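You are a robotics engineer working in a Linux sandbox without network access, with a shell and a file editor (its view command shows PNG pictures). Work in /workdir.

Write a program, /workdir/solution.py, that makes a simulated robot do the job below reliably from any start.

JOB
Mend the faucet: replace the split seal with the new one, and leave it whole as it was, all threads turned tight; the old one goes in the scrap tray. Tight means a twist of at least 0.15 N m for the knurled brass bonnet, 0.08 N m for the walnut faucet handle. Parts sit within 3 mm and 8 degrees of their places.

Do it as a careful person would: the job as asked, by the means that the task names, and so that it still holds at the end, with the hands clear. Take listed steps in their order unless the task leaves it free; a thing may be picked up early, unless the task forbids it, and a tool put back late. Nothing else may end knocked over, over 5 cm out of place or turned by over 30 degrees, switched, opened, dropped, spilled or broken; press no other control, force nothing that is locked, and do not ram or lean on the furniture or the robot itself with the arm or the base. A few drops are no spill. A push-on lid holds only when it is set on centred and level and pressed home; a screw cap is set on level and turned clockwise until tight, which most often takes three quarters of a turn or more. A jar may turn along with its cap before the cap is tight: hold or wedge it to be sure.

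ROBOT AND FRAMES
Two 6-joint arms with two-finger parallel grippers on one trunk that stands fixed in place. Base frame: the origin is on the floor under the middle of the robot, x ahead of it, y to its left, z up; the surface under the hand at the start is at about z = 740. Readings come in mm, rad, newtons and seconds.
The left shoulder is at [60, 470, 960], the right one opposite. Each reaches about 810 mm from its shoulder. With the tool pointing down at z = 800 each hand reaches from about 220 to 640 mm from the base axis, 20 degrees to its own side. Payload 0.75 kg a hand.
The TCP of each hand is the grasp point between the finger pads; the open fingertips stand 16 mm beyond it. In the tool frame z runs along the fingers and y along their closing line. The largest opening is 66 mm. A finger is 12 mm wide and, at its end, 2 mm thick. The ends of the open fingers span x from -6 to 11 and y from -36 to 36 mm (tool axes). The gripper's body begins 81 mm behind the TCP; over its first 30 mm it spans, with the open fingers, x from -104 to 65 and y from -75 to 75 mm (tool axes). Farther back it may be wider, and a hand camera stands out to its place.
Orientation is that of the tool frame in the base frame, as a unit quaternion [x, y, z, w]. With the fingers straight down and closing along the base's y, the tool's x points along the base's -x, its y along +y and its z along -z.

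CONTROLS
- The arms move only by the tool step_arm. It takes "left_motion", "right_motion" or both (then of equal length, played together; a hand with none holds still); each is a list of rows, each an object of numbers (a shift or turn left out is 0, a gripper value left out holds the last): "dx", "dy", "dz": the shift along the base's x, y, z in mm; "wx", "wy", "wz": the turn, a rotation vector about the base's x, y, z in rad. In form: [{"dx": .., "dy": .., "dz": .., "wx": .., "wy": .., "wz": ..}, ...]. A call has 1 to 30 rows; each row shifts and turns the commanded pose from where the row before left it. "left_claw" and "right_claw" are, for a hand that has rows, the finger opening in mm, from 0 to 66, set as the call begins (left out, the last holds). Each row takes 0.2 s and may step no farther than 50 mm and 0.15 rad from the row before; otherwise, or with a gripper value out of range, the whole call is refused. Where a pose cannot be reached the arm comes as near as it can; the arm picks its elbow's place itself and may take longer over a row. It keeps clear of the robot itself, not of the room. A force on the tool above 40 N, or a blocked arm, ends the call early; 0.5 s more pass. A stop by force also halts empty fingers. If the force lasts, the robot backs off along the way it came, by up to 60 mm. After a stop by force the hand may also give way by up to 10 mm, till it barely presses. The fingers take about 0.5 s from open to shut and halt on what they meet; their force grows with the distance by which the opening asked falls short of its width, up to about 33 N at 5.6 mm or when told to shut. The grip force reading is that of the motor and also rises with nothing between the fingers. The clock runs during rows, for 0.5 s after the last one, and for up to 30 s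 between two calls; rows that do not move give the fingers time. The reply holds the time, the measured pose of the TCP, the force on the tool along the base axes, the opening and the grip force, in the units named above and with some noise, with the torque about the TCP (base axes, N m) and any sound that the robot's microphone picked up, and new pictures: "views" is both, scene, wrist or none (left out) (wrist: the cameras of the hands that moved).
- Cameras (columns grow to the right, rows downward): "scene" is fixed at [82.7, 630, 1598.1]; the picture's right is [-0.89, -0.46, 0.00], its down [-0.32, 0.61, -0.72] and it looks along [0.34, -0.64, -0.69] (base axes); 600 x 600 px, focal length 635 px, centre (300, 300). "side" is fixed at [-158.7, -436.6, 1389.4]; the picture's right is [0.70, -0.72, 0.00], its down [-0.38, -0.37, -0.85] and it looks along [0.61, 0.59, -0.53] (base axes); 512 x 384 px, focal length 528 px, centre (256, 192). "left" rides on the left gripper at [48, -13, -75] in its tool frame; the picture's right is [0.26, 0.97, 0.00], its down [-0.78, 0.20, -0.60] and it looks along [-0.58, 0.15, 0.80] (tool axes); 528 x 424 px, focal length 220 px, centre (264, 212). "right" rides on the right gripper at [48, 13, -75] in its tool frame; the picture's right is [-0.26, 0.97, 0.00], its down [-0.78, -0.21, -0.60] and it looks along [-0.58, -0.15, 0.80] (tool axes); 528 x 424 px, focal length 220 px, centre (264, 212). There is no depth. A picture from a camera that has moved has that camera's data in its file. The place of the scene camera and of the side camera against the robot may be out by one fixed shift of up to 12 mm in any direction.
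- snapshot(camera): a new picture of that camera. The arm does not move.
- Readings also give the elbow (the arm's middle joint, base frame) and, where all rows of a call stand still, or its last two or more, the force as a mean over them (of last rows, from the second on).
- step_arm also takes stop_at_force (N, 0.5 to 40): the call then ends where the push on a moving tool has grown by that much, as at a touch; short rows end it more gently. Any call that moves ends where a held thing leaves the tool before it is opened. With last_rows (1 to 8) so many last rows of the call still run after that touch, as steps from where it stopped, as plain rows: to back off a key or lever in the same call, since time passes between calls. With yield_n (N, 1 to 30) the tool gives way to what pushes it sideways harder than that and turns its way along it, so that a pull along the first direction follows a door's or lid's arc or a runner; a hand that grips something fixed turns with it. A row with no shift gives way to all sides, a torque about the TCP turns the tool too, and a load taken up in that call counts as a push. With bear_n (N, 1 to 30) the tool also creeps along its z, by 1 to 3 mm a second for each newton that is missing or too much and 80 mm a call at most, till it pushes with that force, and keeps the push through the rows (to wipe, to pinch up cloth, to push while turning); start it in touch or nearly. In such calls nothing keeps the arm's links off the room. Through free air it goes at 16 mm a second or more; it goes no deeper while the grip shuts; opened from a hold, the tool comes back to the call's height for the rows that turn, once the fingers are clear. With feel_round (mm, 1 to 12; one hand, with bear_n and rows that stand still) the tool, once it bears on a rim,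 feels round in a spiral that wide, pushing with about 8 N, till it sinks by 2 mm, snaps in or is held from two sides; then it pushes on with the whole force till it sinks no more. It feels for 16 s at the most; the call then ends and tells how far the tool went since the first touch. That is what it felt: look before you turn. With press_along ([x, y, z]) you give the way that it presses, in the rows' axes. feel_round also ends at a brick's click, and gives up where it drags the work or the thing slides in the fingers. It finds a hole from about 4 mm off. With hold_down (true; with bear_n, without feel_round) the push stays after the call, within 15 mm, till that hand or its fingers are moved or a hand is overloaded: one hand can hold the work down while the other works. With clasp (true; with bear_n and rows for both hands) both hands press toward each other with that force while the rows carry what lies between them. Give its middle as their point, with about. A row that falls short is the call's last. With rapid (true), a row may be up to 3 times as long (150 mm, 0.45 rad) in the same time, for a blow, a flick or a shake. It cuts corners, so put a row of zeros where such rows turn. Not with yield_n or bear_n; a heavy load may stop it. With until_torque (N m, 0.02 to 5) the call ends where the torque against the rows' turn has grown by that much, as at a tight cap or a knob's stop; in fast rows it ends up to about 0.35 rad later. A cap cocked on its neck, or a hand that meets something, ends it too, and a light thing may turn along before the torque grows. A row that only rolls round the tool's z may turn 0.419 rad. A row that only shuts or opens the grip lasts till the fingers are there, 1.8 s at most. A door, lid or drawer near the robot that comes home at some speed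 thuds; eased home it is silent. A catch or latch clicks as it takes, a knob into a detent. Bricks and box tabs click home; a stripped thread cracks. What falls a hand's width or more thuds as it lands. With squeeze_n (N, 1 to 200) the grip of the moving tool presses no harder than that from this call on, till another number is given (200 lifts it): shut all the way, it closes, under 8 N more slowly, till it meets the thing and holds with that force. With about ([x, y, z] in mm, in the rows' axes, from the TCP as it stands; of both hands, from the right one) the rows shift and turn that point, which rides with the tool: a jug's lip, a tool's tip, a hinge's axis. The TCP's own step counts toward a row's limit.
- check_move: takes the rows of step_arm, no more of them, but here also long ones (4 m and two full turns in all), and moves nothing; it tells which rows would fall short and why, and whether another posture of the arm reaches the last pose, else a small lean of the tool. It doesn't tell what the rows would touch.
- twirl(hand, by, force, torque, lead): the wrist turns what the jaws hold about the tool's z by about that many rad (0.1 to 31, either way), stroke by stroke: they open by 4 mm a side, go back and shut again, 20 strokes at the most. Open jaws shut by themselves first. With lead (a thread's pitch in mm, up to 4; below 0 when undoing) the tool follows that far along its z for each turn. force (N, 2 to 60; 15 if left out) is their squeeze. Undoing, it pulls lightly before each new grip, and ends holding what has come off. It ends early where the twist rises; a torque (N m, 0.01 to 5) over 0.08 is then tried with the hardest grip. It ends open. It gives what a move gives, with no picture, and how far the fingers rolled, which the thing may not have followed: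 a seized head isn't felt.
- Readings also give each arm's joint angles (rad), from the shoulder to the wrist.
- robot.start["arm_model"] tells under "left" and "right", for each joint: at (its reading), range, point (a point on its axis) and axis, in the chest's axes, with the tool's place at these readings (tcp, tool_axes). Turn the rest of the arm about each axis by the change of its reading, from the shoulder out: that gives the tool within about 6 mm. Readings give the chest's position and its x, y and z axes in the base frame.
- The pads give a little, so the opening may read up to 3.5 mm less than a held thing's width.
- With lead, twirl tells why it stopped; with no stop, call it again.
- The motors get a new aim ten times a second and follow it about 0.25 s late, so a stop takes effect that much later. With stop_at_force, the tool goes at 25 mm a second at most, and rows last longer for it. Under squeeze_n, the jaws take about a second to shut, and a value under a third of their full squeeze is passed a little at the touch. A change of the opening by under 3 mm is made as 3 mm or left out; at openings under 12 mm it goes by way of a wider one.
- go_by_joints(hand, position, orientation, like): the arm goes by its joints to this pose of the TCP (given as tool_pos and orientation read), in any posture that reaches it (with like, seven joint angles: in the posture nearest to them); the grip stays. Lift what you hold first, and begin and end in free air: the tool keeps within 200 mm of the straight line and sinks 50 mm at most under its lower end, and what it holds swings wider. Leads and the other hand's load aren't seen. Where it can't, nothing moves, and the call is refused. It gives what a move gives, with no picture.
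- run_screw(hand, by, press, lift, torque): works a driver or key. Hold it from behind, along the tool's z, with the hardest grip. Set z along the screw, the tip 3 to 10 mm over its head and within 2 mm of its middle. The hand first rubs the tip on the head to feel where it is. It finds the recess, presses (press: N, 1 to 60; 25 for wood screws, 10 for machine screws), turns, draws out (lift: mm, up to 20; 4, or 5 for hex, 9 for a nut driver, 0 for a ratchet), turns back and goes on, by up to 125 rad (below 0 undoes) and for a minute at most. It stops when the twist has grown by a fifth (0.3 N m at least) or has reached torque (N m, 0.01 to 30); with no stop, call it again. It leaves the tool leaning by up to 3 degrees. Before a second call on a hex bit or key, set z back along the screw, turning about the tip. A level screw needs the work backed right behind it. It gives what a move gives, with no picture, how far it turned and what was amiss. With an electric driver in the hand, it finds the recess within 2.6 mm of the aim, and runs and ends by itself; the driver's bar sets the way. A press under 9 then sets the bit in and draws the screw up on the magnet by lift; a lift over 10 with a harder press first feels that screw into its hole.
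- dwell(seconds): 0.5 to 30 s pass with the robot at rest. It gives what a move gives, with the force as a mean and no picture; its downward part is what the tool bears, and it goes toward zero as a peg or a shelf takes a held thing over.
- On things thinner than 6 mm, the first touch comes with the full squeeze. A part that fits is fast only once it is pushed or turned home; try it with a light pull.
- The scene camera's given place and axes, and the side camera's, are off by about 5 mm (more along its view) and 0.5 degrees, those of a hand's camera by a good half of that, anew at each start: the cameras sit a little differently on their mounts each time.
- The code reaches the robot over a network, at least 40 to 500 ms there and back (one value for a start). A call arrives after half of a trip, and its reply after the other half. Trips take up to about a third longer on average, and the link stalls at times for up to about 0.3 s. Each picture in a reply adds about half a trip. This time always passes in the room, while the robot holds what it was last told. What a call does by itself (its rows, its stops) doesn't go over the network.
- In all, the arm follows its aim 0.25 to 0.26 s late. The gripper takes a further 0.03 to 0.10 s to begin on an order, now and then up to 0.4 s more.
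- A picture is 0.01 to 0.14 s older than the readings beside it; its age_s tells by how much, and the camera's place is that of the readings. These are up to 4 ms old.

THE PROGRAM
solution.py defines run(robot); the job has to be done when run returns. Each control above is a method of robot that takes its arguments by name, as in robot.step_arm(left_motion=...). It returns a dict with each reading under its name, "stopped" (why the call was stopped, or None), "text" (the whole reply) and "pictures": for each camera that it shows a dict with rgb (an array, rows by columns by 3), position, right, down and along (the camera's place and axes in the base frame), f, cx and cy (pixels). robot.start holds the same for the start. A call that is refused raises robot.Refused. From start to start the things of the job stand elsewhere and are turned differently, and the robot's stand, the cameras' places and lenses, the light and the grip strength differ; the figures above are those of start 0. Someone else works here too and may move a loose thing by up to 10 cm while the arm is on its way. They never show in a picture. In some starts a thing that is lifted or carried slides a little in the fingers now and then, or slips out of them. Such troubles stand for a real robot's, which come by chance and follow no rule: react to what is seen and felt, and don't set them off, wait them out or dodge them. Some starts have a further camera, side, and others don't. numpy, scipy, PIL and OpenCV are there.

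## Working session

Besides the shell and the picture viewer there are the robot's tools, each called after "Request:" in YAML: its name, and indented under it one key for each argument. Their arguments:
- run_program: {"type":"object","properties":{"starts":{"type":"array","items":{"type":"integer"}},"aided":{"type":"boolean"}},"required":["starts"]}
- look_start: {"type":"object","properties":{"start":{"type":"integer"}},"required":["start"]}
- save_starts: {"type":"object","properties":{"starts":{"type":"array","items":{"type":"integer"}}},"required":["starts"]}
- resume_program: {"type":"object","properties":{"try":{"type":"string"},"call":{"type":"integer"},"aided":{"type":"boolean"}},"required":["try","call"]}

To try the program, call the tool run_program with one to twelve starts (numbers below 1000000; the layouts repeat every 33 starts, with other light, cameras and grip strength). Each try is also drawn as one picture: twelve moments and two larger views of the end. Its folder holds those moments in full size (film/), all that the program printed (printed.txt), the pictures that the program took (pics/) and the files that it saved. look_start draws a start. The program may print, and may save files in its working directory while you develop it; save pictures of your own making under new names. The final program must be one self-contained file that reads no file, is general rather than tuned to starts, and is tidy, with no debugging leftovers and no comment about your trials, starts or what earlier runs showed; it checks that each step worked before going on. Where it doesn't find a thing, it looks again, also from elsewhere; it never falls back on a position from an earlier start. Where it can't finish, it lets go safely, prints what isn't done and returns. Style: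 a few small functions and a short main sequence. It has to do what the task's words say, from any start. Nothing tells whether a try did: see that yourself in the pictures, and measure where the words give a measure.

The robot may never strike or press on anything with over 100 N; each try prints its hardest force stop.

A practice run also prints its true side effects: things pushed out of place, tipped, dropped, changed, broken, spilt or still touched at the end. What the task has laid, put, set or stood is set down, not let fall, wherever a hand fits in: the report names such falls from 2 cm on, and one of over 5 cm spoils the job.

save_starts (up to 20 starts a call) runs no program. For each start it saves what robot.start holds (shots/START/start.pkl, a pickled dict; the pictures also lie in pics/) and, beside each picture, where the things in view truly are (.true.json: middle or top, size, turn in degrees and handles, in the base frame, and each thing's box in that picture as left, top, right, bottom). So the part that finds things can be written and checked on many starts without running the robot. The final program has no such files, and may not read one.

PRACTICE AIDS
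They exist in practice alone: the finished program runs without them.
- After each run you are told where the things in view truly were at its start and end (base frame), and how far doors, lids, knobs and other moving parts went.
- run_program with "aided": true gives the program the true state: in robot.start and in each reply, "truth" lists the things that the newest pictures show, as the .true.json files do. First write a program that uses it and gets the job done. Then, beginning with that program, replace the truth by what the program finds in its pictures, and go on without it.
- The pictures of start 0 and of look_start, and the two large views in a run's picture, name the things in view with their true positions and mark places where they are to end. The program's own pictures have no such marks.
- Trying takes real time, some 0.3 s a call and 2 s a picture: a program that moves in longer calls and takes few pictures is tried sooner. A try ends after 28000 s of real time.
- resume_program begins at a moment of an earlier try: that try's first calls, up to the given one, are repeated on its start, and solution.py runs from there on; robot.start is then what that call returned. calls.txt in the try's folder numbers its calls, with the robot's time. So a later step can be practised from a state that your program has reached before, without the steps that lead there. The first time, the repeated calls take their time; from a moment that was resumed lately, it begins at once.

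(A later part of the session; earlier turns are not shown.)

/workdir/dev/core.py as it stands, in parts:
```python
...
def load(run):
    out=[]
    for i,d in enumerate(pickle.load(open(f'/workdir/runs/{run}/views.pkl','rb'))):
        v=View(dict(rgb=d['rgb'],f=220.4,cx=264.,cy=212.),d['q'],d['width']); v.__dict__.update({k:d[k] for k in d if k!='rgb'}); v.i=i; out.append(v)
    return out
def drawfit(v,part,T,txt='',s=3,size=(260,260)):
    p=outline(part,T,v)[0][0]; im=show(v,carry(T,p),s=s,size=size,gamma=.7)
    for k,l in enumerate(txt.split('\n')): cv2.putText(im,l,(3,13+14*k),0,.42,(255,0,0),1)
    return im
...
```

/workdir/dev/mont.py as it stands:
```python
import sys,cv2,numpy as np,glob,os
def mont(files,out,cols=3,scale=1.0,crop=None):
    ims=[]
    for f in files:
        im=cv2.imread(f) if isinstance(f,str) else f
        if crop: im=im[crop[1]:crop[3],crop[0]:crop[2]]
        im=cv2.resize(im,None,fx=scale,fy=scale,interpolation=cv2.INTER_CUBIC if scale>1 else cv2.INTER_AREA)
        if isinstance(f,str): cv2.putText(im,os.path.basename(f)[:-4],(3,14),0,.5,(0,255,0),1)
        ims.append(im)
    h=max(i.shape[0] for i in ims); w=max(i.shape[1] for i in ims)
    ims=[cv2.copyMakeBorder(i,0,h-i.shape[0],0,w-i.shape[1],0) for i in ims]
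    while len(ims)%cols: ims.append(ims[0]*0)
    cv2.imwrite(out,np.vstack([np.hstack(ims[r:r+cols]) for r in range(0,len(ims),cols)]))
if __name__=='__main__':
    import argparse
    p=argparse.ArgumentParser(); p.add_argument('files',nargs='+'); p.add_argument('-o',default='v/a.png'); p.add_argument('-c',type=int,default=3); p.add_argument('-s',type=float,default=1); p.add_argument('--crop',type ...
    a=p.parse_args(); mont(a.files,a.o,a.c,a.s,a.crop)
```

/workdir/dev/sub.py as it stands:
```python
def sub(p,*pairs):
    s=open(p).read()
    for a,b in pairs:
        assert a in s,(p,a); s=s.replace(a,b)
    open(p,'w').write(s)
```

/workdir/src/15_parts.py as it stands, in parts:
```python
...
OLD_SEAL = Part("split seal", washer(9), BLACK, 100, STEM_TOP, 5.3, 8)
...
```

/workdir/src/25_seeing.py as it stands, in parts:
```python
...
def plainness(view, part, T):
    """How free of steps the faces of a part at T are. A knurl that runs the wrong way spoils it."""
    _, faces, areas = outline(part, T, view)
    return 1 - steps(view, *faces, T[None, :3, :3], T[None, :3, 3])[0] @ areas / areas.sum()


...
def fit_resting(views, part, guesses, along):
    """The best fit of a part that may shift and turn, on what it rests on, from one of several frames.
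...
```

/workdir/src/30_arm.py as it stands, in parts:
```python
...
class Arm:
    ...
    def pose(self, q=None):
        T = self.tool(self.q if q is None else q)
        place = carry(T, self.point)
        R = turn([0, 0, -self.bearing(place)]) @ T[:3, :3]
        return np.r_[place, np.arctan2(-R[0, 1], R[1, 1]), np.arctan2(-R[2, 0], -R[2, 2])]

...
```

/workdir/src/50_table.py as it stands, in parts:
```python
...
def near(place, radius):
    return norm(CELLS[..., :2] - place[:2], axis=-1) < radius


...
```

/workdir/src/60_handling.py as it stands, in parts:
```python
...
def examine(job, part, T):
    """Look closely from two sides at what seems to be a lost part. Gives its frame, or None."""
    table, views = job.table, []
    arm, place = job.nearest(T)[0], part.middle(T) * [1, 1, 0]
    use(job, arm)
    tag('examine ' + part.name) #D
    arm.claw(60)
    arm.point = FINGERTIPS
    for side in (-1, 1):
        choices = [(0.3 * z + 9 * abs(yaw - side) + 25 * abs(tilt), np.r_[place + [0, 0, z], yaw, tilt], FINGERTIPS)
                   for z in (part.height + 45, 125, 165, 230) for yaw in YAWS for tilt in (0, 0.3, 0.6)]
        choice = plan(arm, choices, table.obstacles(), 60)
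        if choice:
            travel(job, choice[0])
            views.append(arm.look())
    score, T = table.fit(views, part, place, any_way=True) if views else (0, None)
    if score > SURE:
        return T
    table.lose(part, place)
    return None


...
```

```bash
cd /workdir; awk '/DROPPED/{p=1} p' runs/048_start1120/notes.txt | grep -E '##|TROUBLE|find|grip|hold|SHIFT| set |DROPPED|tray' | cut -c1-190 | head -110
```

```text
346 DROPPED belief tray
346 TROUBLE injected: tray lost truly [-138.  -90.   30.] tilt 2
346 ## set split seal t=550
348 view 40 set split seal
348 hold split seal 0.61 [0.4 0.  0. ] at [-125.4  -97.8  107.8] truly [-125.  -98.  108.] tilt 4
350 view 41 set split seal
350 hold split seal 0.67 [ 0.6  0.1 -0.6] at [-124.1  -96.2   29.3] truly [-122.  -97.   30.] tilt 1
355 set split seal [-121.9  -95.9   -1.     1.4    0.4] upright 0.38 truly [-120.  -96.    0.] tilt 1
359 view 42 set split seal
359 find split seal guess [-122.  -96.] score 0.67 [-121.5  -97.1    4.5] axis [0. 0. 1.] truly [-121.  -96.    0.]
359 ## seek tray t=563
362 view 43 seek tray
362 tray 0.94 [ -22. -164.] truly [ -24. -166.    0.]
362 ## pick split seal t=569
365 find split seal guess [-121.5  -97.1] score 0.21 [-95.5 -83.1   4.5] axis [0. 0. 1.] truly [-146.  -52.    0.]
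365 TROUBLE the split seal is not where it was truly [-146.  -52.    0.]
368 ## seek split seal t=580
377 find split seal guess [-38. -52.] score 0.26 [-42.3 -39.7   9.7] axis [-1.  -0.2  0. ] truly [-164.  -17.    0.]
377 find split seal guess [ -14. -228.] score 0.29 [  -7.7 -227.5   21.7] axis [0.4 0.9 0. ] truly [-164.  -17.    0.]
377 find split seal guess [ -30. -216.] score 0.20 [ -24.7 -210.3    4.5] axis [0. 0. 1.] truly [-164.  -17.    0.]
377 ## examine split seal t=596
383 find split seal guess [  -7.7 -227.5] score 0.13 [  -6.2 -223.3    4.5] axis [0. 0. 1.] truly [-164.  -17.    0.]
386 find split seal guess [-162.  -16.] score 0.45 [-163.8  -16.1    9.7] axis [ 0.5 -0.9  0. ] truly [-164.  -17.    0.]
386 find split seal guess [ -54. -108.] score 0.31 [ -53.5 -106.3   21.7] axis [-0.8  0.6  0. ] truly [-164.  -17.    0.]
386 find split seal guess [ -90. -156.] score 0.27 [ -85.5 -162.     9.7] axis [ 0.9 -0.5  0. ] truly [-164.  -17.    0.]
386 ## examine split seal t=623
391 find split seal guess [-163.8  -16.1] score 0.50 [-165.   -17.6    9.7] axis [-0.2 -1.   0. ] truly [-164.  -17.    0.]
391 ## pick handle t=636
394 find handle guess [-118.    -1.3] score 0.58 [-118.4   -2.1   42. ] axis [0. 0. 1.] truly [-118.   -2.    0.]
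402 find handle guess [-118.4   -2.1] score 0.55 [-118.6   -1.8   42. ] axis [0. 0. 1.] truly [-118.   -2.    0.]
403 grip handle point [ 0.3 -0.  74.1] upright 0.00 truly [-118.   -2.    0.]
405 hold handle 0.59 [ 0.4 -0.  -1.5] at [-120.    -5.1   23.1] truly [-119.   -5.   24.] tilt 1
405 ## set handle t=655
407 view 56 set handle
407 hold handle 0.58 [ 0.2 -0.  -0.4] at [-114.2  -75.1  109.6] truly [-114.  -76.  111.]
409 view 57 set handle
409 hold handle 0.59 [-0.1 -0.1  0.2] at [-114.8  -75.4   30.4] truly [-115.  -76.   32.]
415 set handle [-114.2  -76.5   -1.7    0.     0. ] upright 0.00 truly [-114.  -77.    0.]
419 view 58 set handle
419 find handle guess [-114.  -76.] score 0.58 [-114.3  -77.6   42. ] axis [0. 0. 1.] truly [-114.  -77.    0.]
419 ## pick handle t=672
422 find handle guess [-114.3  -77.6] score 0.55 [-114.2  -77.2   42. ] axis [0. 0. 1.] truly [-114.  -77.    0.]
427 find handle guess [-114.2  -77.2] score 0.55 [-114.  -77.   42.] axis [0. 0. 1.] truly [-114.  -77.    0.]
428 grip handle point [ 0.2 -0.  73.8] upright 0.00 truly [-114.  -77.    0.]
430 hold handle 0.60 [ 0.3 -0.  -1.6] at [-115.2  -79.2   27.6] truly [-115.  -79.   29.] tilt 1
430 ## set handle t=682
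432 view 62 set handle
432 hold handle 0.57 [ 0.2 -0.1 -0.4] at [-114.7  -78.5  107.3] truly [-115.  -79.  109.]
434 view 63 set handle
434 hold handle 0.59 [-0.  -0.1  0.1] at [-113.7  -76.    31.1] truly [-114.  -77.   33.]
440 set handle [-114.3  -74.8   -2.    -0.     0. ] upright 0.00 truly [-115.  -76.    0.]
444 view 64 set handle
444 find handle guess [-114.  -76.] score 0.57 [-115.   -76.1   42. ] axis [0. 0. 1.] truly [-115.  -76.    0.]
444 ## pick handle t=697
447 find handle guess [-115.   -76.1] score 0.57 [-115.4  -76.5   42. ] axis [0. 0. 1.] truly [-115.  -76.    0.]
452 find handle guess [-115.4  -76.5] score 0.55 [-115.1  -76.1   42. ] axis [0. 0. 1.] truly [-115.  -76.    0.]
453 grip handle point [-0.2 -0.  74.6] upright 0.00 truly [-115.  -76.    0.] tilt 1
455 hold handle 0.60 [ 0.3 -0.1 -1.1] at [-117.5  -77.9   26.1] truly [-117.  -78.   27.] tilt 1
455 ## set handle t=708
457 view 68 set handle
457 hold handle 0.57 [ 0.1 -0.1 -0.3] at [-117.5  -77.7  106.6] truly [-117.  -78.  108.] tilt 1
459 view 69 set handle
459 hold handle 0.60 [-0.  -0.1  0.2] at [-115.4  -75.3   29.6] truly [-115.  -76.   31.]
465 set handle [-112.4  -73.8   -1.5    0.     0. ] upright 0.00 truly [-113.  -75.    0.] tilt 1
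469 view 70 set handle
469 find handle guess [-114.  -76.] score 0.56 [-112.6  -75.8   42. ] axis [0. 0. 1.] truly [-113.  -76.    0.]
469 ## pick handle t=722
472 find handle guess [-112.6  -75.8] score 0.57 [-112.6  -75.6   42. ] axis [0. 0. 1.] truly [-113.  -76.    0.]
477 find handle guess [-112.6  -75.6] score 0.55 [-112.8  -75.8   42. ] axis [0. 0. 1.] truly [-113.  -76.    0.]
478 grip handle point [ 1.3 -0.  74.7] upright 0.01 truly [-113.  -76.    0.]
480 hold handle 0.58 [ 0.1 -0.  -0.9] at [-114.8  -79.2   26.8] truly [-114.  -79.   28.]
480 ## set handle t=733
482 view 74 set handle
482 hold handle 0.56 [-0.  -0.1 -0.1] at [-114.9  -79.1  107.4] truly [-114.  -79.  108.]
484 view 75 set handle
484 hold handle 0.58 [ 0.6 -0.1 -0.6] at [-114.3  -76.1   29.4] truly [-114.  -77.   31.]
490 set handle [-113.2  -74.9   -1.8   -0.     0. ] upright 0.01 truly [-114.  -77.    0.] tilt 1
494 view 76 set handle
494 find handle guess [-114.  -76.] score 0.56 [-114.4  -77.7   42. ] axis [0. 0. 1.] truly [-114.  -77.    0.]
494 ## pick handle t=747
497 find handle guess [-114.4  -77.7] score 0.56 [-114.4  -77.6   42. ] axis [0. 0. 1.] truly [-114.  -77.    0.]
502 find handle guess [-114.4  -77.6] score 0.55 [-114.2  -77.3   42. ] axis [0. 0. 1.] truly [-114.  -77.    0.]
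503 grip handle point [ 0.  -0.  74.1] upright 0.00 truly [-114.  -77.    0.]
505 hold handle 0.59 [ 0.4 -0.1 -1.4] at [-115.9  -79.2   26.4] truly [-115.  -80.   28.] tilt 1
505 ## set handle t=758
507 view 80 set handle
507 hold handle 0.57 [ 0.1 -0.1 -0.3] at [-114.4  -79.1  106.5] truly [-114.  -79.  108.] tilt 1
509 view 81 set handle
509 hold handle 0.60 [ 0.  -0.1  0.1] at [-114.4  -77.4   29.9] truly [-114.  -78.   31.] tilt 1
515 set handle [-112.2  -74.5   -1.7    0.     0. ] upright 0.00 truly [-112.  -76.    0.] tilt 1
519 view 82 set handle
519 find handle guess [-114.  -76.] score 0.57 [-112.9  -76.    42. ] axis [0. 0. 1.] truly [-112.  -76.    0.]
519 TROUBLE the split seal does not come into the right hand truly [-164.  -17.    0.]
522 ## pick handle t=776
525 find handle guess [-112.9  -76. ] score 0.57 [-112.8  -76.3   42. ] axis [0. 0. 1.] truly [-112.  -76.    0.]
530 find handle guess [-112.8  -76.3] score 0.54 [-112.7  -76.2   42. ] axis [0. 0. 1.] truly [-112.  -76.    0.]
531 grip handle point [ 0.3 -0.  74.1] upright 0.01 truly [-113.  -76.    0.] tilt 1
533 hold handle 0.57 [ 0.4 -0.  -1. ] at [-114.   -78.1   26.6] truly [-114.  -78.   27.] tilt 1
533 ## set handle t=787
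535 view 86 set handle
535 hold handle 0.54 [ 0.3 -0.  -0.2] at [-115.8  -77.5  107.8] truly [-116.  -78.  109.] tilt 1
537 view 87 set handle
537 hold handle 0.57 [-0.2  0.1  0.2] at [-114.9  -75.2   30.1] truly [-115.  -76.   31.] tilt 1
543 set handle [-113.7  -75.4   -1.     0.     0. ] upright 0.01 truly [-114.  -77.    0.] tilt 1
547 view 88 set handle
547 find handle guess [-114.  -76.] score 0.56 [-114.7  -76.7   42. ] axis [0. 0. 1.] truly [-114.  -77.    0.]
547 ## pick handle t=802
550 find handle guess [-114.7  -76.7] score 0.56 [-114.7  -76.9   42. ] axis [0. 0. 1.] truly [-114.  -77.    0.]
555 find handle guess [-114.7  -76.9] score 0.54 [-114.8  -76.8   42. ] axis [0. 0. 1.] truly [-114.  -77.    0.]
556 grip handle point [ 0.2 -0.  73.7] upright 0.00 truly [-114.  -77.    0.] tilt 1
```

```bash
cd /workdir && awk '$1>=386 && $1<=392' runs/048_start1120/notes.txt | cut -c1-150; awk '$1>=760' runs/048_start1120/notes.txt | grep -E '##|TROUBLE|find split' | cut -c1-170 | head -40; cat > dev/an52.py <<'E'
import core
from core import *
vs=[v for v in load('048_start1120') if v.tag=='examine split seal' and v.call>386]
ims=[]
for v in vs[:4]:
    print(v.i,v.call,v.hand,v.pose[:3,3])
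    ims.append(cv2.resize(v.rgb[...,::-1],(324,260)))
    rests=OLD_SEAL.rests(np.array([-164,-17,0.]))
    for g in (rests[:1],rests[1:]):
        s,T=fit_resting([v],OLD_SEAL,g,3.9); ims.append(drawfit(v,OLD_SEAL,T,'%.2f pl %.2f'%(s,plainness(v,OLD_SEAL,T)),s=6))
mont(ims,'v/a.png',3)
E
python3 dev/an52.py; sed -n 1,60p dev/mock.py
```

```text
386 view 50 examine split seal
386 find split seal guess [-162.  -16.] score 0.45 [-163.8  -16.1    9.7] axis [ 0.5 -0.9  0. ] truly [-164.  -17.    0.]
386 find split seal guess [ -54. -108.] score 0.31 [ -53.5 -106.3   21.7] axis [-0.8  0.6  0. ] truly [-164.  -17.    0.]
386 find split seal guess [ -90. -156.] score 0.27 [ -85.5 -162.     9.7] axis [ 0.9 -0.5  0. ] truly [-164.  -17.    0.]
386 ## examine split seal t=623
387 claw 60 200 w 60.30 0.20 moved [0.1 0.1 0.1]
388 move r [-163.8  -16.1  125.    -1.     0. ] miss [ 2.8 -1.3 -0.5] way [1. 1. 1. 1. 0. 0.] dq [-4.9  2.  -1.8 -3.5  3.7 -0.8] Fz 5.10 tw -0.00 w 60
389 view 51 examine split seal
390 move r [-163.8  -16.1  125.     1.     0. ] miss [ 0.8 -0.4 -1.3] way [1. 1. 1. 0. 0. 0.] dq [-2.7  5.9 -5.5  1.8  6.   8.3] Fz 4.70 tw 0.04 w 60.
391 view 52 examine split seal
391 find split seal guess [-163.8  -16.1] score 0.50 [-165.   -17.6    9.7] axis [-0.2 -1.   0. ] truly [-164.  -17.    0.]
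391 ## pick handle t=636
392 claw 49.60 200 w 49.40 0.10 moved [-0.5 -1.8 -4. ]
765 ## pick handle t=1022
776 ## set handle t=1032
790 TROUBLE the split seal does not come into the right hand truly [-164.  -17.    0.]
793 ## pick handle t=1050
807 ## set handle t=1064
821 ## pick handle t=1079
831 TROUBLE the right arm was stopped (stopped in row 3 (right hand): the held thing left the tool; the commanded pose is now the measured one) truly [-164.  -17.    0.]
834 TROUBLE no hand gets at the split seal truly [-164.  -17.    0.]
837 ## seek split seal t=1098
846 find split seal guess [-38. -52.] score 0.25 [-42.7 -38.9   9.7] axis [1. 0. 0.] truly [-164.  -17.    0.]
846 find split seal guess [ -38. -212.] score 0.20 [ -33.9 -204.     4.5] axis [0. 0. 1.] truly [-164.  -17.    0.]
846 find split seal guess [ -62. -196.] score 0.18 [ -59.1 -192.5   16.5] axis [0. 0. 1.] truly [-164.  -17.    0.]
849 find split seal guess [-162.  -16.] score 0.44 [-163.8  -16.3    9.7] axis [-0.5  0.9  0. ] truly [-164.  -17.    0.]
849 find split seal guess [ -74. -132.] score 0.19 [ -71.2 -136.    16.5] axis [0. 0. 1.] truly [-164.  -17.    0.]
849 find split seal guess [ -58. -104.] score 0.29 [ -49.2 -103.9   21.7] axis [-0.1 -1.   0. ] truly [-164.  -17.    0.]
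849 ## examine split seal t=1120
854 find split seal guess [-163.8  -16.3] score 0.51 [-165.1  -17.6    9.7] axis [0.3 0.9 0. ] truly [-164.  -17.    0.]
854 TROUBLE no hand gets at the split seal truly [-164.  -17.    0.]
858 ## pick new seal t=1144
872 ## put new seal t=1162
894 ## on new seal t=1188
895 ## pick friction ring t=1188
906 ## put friction ring t=1202
926 ## on friction ring t=1224
927 ## pick bonnet t=1224
950 ## put bonnet t=1252
967 ## screw bonnet t=1273
1041 ## on bonnet t=1416
1042 ## seek handle t=1416
1046 ## examine handle t=1429
1051 ## pick handle t=1440
1059 TROUBLE the handle is not where it was truly [-115.  -80.    0.]
1062 ## seek handle t=1454
1065 ## examine handle t=1460
1071 ## pick handle t=1484
1085 ## put handle t=1502
1105 ## screw handle t=1524
1205 ## on handle t=1704
1207 ## end t=1710
51 389 right [-216.29  -12.73  221.4 ]
52 391 right [-141.75  -60.22  221.86]
155 852 right [-213.75  -13.22  219.69]
156 854 right [-141.4   -61.12  220.68]
"""Kinematic dry run of the logic: no physics, no vision."""
import core,time,traceback,os
from core import *
LOG=[]
core.tag=lambda t: LOG.append(t)
def note(*a):
    if a[0] in('TROUBLE',): LOG.append('!!'+str(a[1]))
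    if len(sys.argv)==2 and a[0] in('move','TROUBLE'): print(a[:3], traceback.format_exc()[-700:] if a[0]=='TROUBLE' else '')
    if a[0]=='stance': LOG.append('%.2f'%a[1])
core.note=note
class R:
    class Refused(Exception): pass
    def __init__(s,i): s.start=pickle.load(open(f'/workdir/shots/{i}/start.pkl','rb'))
def play(s,aims,**o):
    s.aim=aims[-1]; s.q=s.goal; s.stopped=None; W['rows']+=len(aims)+3; W['calls']+=1
    c=o.get(s.hand+'_claw')
    if c is not None: s.width=c or (30 if W['opening']>45 else 18); W['opening']=c
    s.twist=0; s.push=0
    if s.held and s.pose()[2]<-4: s.q=s.joints(s.pose()+3*UP,s.point)
    if 'until_torque' in o: s.stopped='t'; W['t']=1
    elif W.get('t'): s.twist=1; W['t']=0
    p=s.pose()
    if W.get('job') and W['job'].table:
        for q in aims:
            pts=carry(s.tool(q),hand_points(38)); 
            if pts[:,2].min()<-14: LOG.append('LOW')
Arm.play=play
Arm.swing=lambda s,aim:play(s,[aim])
class V:
    def __init__(s,a): s.q=a.q
Arm.look=lambda s:V(s)
def find_faucet(l,r):
    for a in(l,r): a.base=frame(np.eye(3),-W['F0'])
core.find_faucet=find_faucet
core.learn_from=lambda a,v:a.plate_views.append(v)
def ff(a,v): a.finger_view=1
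core.fit_fingers=ff; core.fit_errors=lambda a:None
V.pose=None
def rect(t,m=0): return (np.abs((CELLS-(np.array(t['centre'])-W['F0']))@turn([0,0,np.radians(t['yaw'])]))[...,:2]<np.array(t['size'][:2])/2+m).all(-1)
def tray(v): t=W['th']['scrap tray']; return frame(turn([0,0,np.radians(t['yaw'])]),[*(np.array(t['centre'])-W['F0'])[:2],4])
core.find_tray=tray
def add(s,views):
    if not s.votes.any():
        th=W['th']; B=CELLS+W['F0']; s.votes[:]=1
        things=[t for t in th.values() if 'centre' in t]
        s.votes[(B[...,0]<min(230,th['new seal']['centre'][0]-30))|(B[...,1]<min(th['scrap tray']['centre'][1]-85,th['new seal']['centre'][1]-30,-180))]=0
        s.votes[rect(th['scrap tray'],4)]=0
        if 'peg board' in th: s.votes[rect(th['peg board'],4)]=-1
        s.votes[(CELLS[...,0]>max(110,th['new seal']['centre'][0]-W['F0'][0]+70))&(abs(CELLS[...,1]-40)<210)&~rect(th['scrap tray'],40)]=-1
    return views
Table.add=add
def find(s,views,part,any_way=False):
    if part in W['fallen']: s.places[part]=W['fallen'][part]
    if part not in s.places:
        if part is NEW_SEAL and not s.lost.get(part): s.places[part]=frame(np.eye(3),(np.array(W['th']['new seal']['centre'])-W['F0'])*[1,1,0])
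        else: s.places[part]=W['left'][part]
    return s.places[part]
_lg=let_go
def lg(arm,opening,lift=48):
    if arm.held:
```

View /workdir/v/a.png

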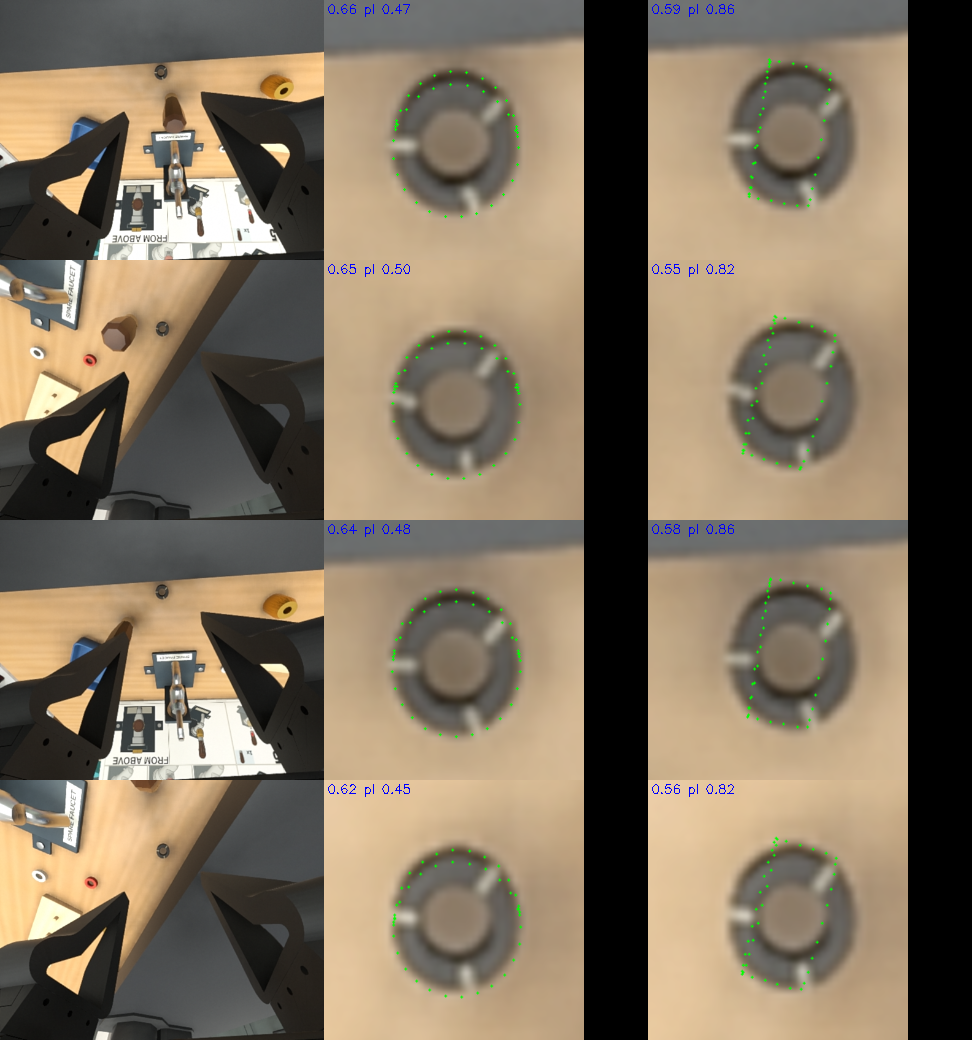

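```bash
cd /workdir && python3 - <<'E'
import sys; sys.path.insert(0,'dev')
from sub import sub
sub('src/25_seeing.py',('''    """How free of steps the faces of a part at T are. A knurl that runs the wrong way spoils it."""
''','''    """How free of steps the faces of a part at T are. A knurl that runs the wrong way spoils it, cracks do not."""
    if part is OLD_SEAL:
        return 1.0
'''))
sub('src/60_handling.py',('''        if choice:
            return taken, *choice
''','''        if choice:
            table.shunned |= near(place, 90) & (taken is not part)
            return taken, *choice
'''))
E
cat dev/an39.py; awk '$1>=821 && $1<=837 || $1>=1042 && $1<=1085' runs/048_start1120/notes.txt | grep -E '##|TROUBLE|find|grip|hold|STOP' | cut -c1-170
```

```text
# where on real tables can a standing part be taken
from core import *
import time
class R:
    def __init__(s,i): s.start=pickle.load(open(f'/workdir/shots/{i%33}/start.pkl','rb'))
part={'h':HANDLE,'b':BONNET,'s':NEW_SEAL}[sys.argv[1]]; ims=[]
for run in sys.argv[3:]:
    V=load(run); F0=V[-1].F0; i=int(run[9:]); arms=[Arm(R(i),h) for h in ('left','right')]
    for a in arms: a.base=frame(np.eye(3),-F0)
    S=[v for v in V if v.tag=='survey' and v.hand=='left']; t=Table(S,arms[0].shoulder())
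    seal=(np.array(truth(i)['new seal']['centre'])-F0)*[1,1,0]; t.places[NEW_SEAL]=frame(np.eye(3),seal); homes={NEW_SEAL:seal}
    for p in (HANDLE,BONNET,RING):
        del t.stem[p]; a=arms[0]; tl=stance(a,p)[0]; a.held,a.point,a.upright=p,p.point(tl),tl; ob=t.obstacles()
        for spot,lv,tk in handovers(t,a,a,[tl]):
            if plan(a,lv,ob,p.opening) and plan(a,tk,ob,p.opening): break
        t.places[p]=frame(np.eye(3),spot); homes[p]=spot
    t.places={}; t.votes[near(seal,24)]=2
    if part is HANDLE: t.stem={BONNET:90}
    im=np.median([from_above(v,v.rgb.astype('f4'),0) for v in S],0)[...,::-1]*.5; im[t.bare()]+=60; im[t.leaflet]=(200,200,200); im[t.deck]=(60,60,60)
    im=cv2.resize(im.clip(0,255).astype('u1'),None,fx=3,fy=3,interpolation=0)
    zone=near(homes[part],100)|(near(homes[RING],100) if part is NEW_SEAL else False)
    free=zone&~on_plate(CELLS,part.radius+4)&~t.tray_cells(part.radius+4)&t.top()&~t.leaflet
    b=truth(i).get('peg board')
    if b: free&=~(np.abs((CELLS-(np.array(b['centre'])-F0))@turn([0,0,np.radians(b['yaw'])]))[...,:2]<np.array(b['size'][:2])/2+part.radius+4).all(-1)
    n=bad=0
    for r,c in np.argwhere(free):
        if r%4 or c%4: continue
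        T=t.places[part]=frame(np.eye(3),CELLS[r,c]); ob=t.obstacles(but=part)
        ok=any(plan(a,ways_to_take(a,part,T,ANY_TILT),ob,part.opening) for a in sorted(arms,key=lambda a:norm(a.shoulder()-T[:3,3]))); n+=1; bad+=not ok
        cv2.circle(im,(int(c*3+1),int(r*3+1)),3,(0,200,0) if ok else (0,0,255),-1)
    for p,h in homes.items(): cv2.putText(im,p.name[0],(int((h[1]+520)*.75)-4,int((h[0]+330)*.75)+4),0,.6,(255,255,0),2)
    cv2.putText(im,'%s %d/%d'%(run,bad,n),(3,16),0,.6,(0,255,255),2); ims.append(im); print(run,bad,n,flush=True)
mont(ims,sys.argv[2],2)
821 find handle guess [-114.  -76.] score 0.57 [-114.7  -76.9   42. ] axis [0. 0. 1.] truly [-114.  -77.    0.]
821 ## pick handle t=1079
824 find handle guess [-114.7  -76.9] score 0.56 [-114.9  -77.    42. ] axis [0. 0. 1.] truly [-114.  -77.    0.]
829 find handle guess [-114.9  -77. ] score 0.54 [-114.8  -76.7   42. ] axis [0. 0. 1.] truly [-114.  -77.    0.]
830 grip handle point [ 0.1 -0.  74.1] upright 0.00 truly [-114.  -77.    0.] tilt 1
831 STOP stopped in row 3 (right hand): the held thing left the tool; the commanded pose is now the measured one [-116.3  -77.5   29.4   -0.    -0. ] 0.00 | time_s: 1090.
831 TROUBLE the right arm was stopped (stopped in row 3 (right hand): the held thing left the tool; the commanded pose is now the measured one) truly [-164.  -17.    0.]
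834 TROUBLE no hand gets at the split seal truly [-164.  -17.    0.]
837 ## seek split seal t=1098
1042 ## seek handle t=1416
1045 find handle guess [-106. -116.] score 0.50 [-109.1 -103.6   14.5] axis [ 0.3 -1.   0.1] truly [-115.  -80.    0.]
1045 find handle guess [-126.  -48.] score 0.42 [-116.1  -78.5   18.3] axis [ 0.2 -1.   0.1] truly [-115.  -80.    0.]
1046 ## examine handle t=1429
1051 find handle guess [-109.1 -103.6] score 0.35 [-111.1  -78.6   42. ] axis [ 0.  0. -1.] truly [-115.  -80.    0.]
1051 ## pick handle t=1440
1054 find handle guess [-111.1  -78.6] score 0.41 [-122.9  -71.8   42. ] axis [ 0. -0. -1.] truly [-115.  -80.    0.]
1059 find handle guess [-122.9  -71.8] score 0.37 [-126.2  -69.2   42. ] axis [ 0.  0. -1.] truly [-115.  -80.    0.]
1059 TROUBLE the handle is not where it was truly [-115.  -80.    0.]
1062 ## seek handle t=1454
1065 find handle guess [-114.  -76.] score 0.67 [-110.7  -73.4   42. ] axis [ 0.  0. -1.] truly [-115.  -80.    0.]
1065 find handle guess [  18. -376.] score 0.08 [  27.1 -384.7   16.3] axis [ 1.  -0.1  0.1] truly [-115.  -80.    0.]
1065 find handle guess [  82. -128.] score 0.24 [  66.7 -137.4   16.9] axis [-1.   0.2  0.1] truly [-115.  -80.    0.]
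1065 ## examine handle t=1460
1070 find handle guess [-110.7  -73.4] score 0.55 [-115.4  -79.6   42. ] axis [0. 0. 1.] truly [-115.  -80.    0.]
1071 ## pick handle t=1484
1074 find handle guess [-115.4  -79.6] score 0.55 [-114.9  -79.8   42. ] axis [0. 0. 1.] truly [-115.  -80.    0.]
1082 find handle guess [-114.9  -79.8] score 0.60 [-115.   -79.7   42. ] axis [0. 0. 1.] truly [-115.  -80.    0.]
1083 grip handle point [11.3 -0.  73.6] upright 0.15 truly [-115.  -79.    0.] tilt 1
1085 hold handle 0.54 [ 0.  -0.  -0.5] at [-114.8  -78.6   25.8] truly [-115.  -79.   26.] tilt 1
1085 ## put handle t=1502
```

```bash
cd /workdir && cat build.sh && ls src dev old && wc -l src/*.py
```

```text
#!/bin/bash
# ./build.sh [extra.py] : dev build ; ./build.sh final : clean build
cd /workdir
if [ "$1" = final ]; then cat src/*.py | grep -v '#D$' > solution.py; else cat src/*.py $1 dev/debug.py > solution.py; fi
python3 -c "import ast;ast.parse(open('solution.py').read())"; wc -l solution.py
dev:
an1.py
an10.py
an11.py
an12.py
an13.py
an14.py
an15.py
an16.py
an17.py
an18.py
an19.py
an2.py
an20.py
an21.py
an22.py
an23.py
an24.py
an25.py
an26.py
an27.py
an28.py
an29.py
an3.py
an30.py
an31.py
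an32.py
an33.py
an34.py
an35.py
an36.py
an37.py
an38.py
an39.py
an4.pkl
an4.py
an40.py
an41.py
an42.py
an43.py
an44.py
an45.py
an46.py
an47.py
an48.py
an49.py
an5.py
an50.py
an51.py
an52.py
an6.py
an7.py
an8.py
an9.py
base.py
base2.py
bench.pkl
bench.py
bench2.py
bench_make.py
calib.py
core.py
debug.py
e1.py
e10.py
e11.py
e12.py
e13.py
e14.py
e15.py
e16.py
e2.py
e3.py
e4.py
e5.py
e6.py
e7.py
e8.py
e9.py
f.sh
fing.py
gfit.pkl
gfit.py
kin.py
m1.py
m2.py
m3.py
m4.py
m5.py
m6.py
mock.py
mont.py
nt.sh
ortho.py
peek.py
replay.py
sub.py
t1.py
t2.py
t3.py
t4.py

old:
solution_run039.py
src_a
src_run017
src_run025
src_run030
src_run031
src_run032
src_run033
src_run036
src_run037
src_run038
src_run039

src:
10_geometry.py
15_parts.py
20_edges.py
25_seeing.py
30_arm.py
40_faucet.py
50_table.py
60_handling.py
70_main.py
  108 src/10_geometry.py
   65 src/15_parts.py
   76 src/20_edges.py
  119 src/25_seeing.py
  196 src/30_arm.py
  186 src/40_faucet.py
  265 src/50_table.py
  430 src/60_handling.py
  134 src/70_main.py
 1579 total
```

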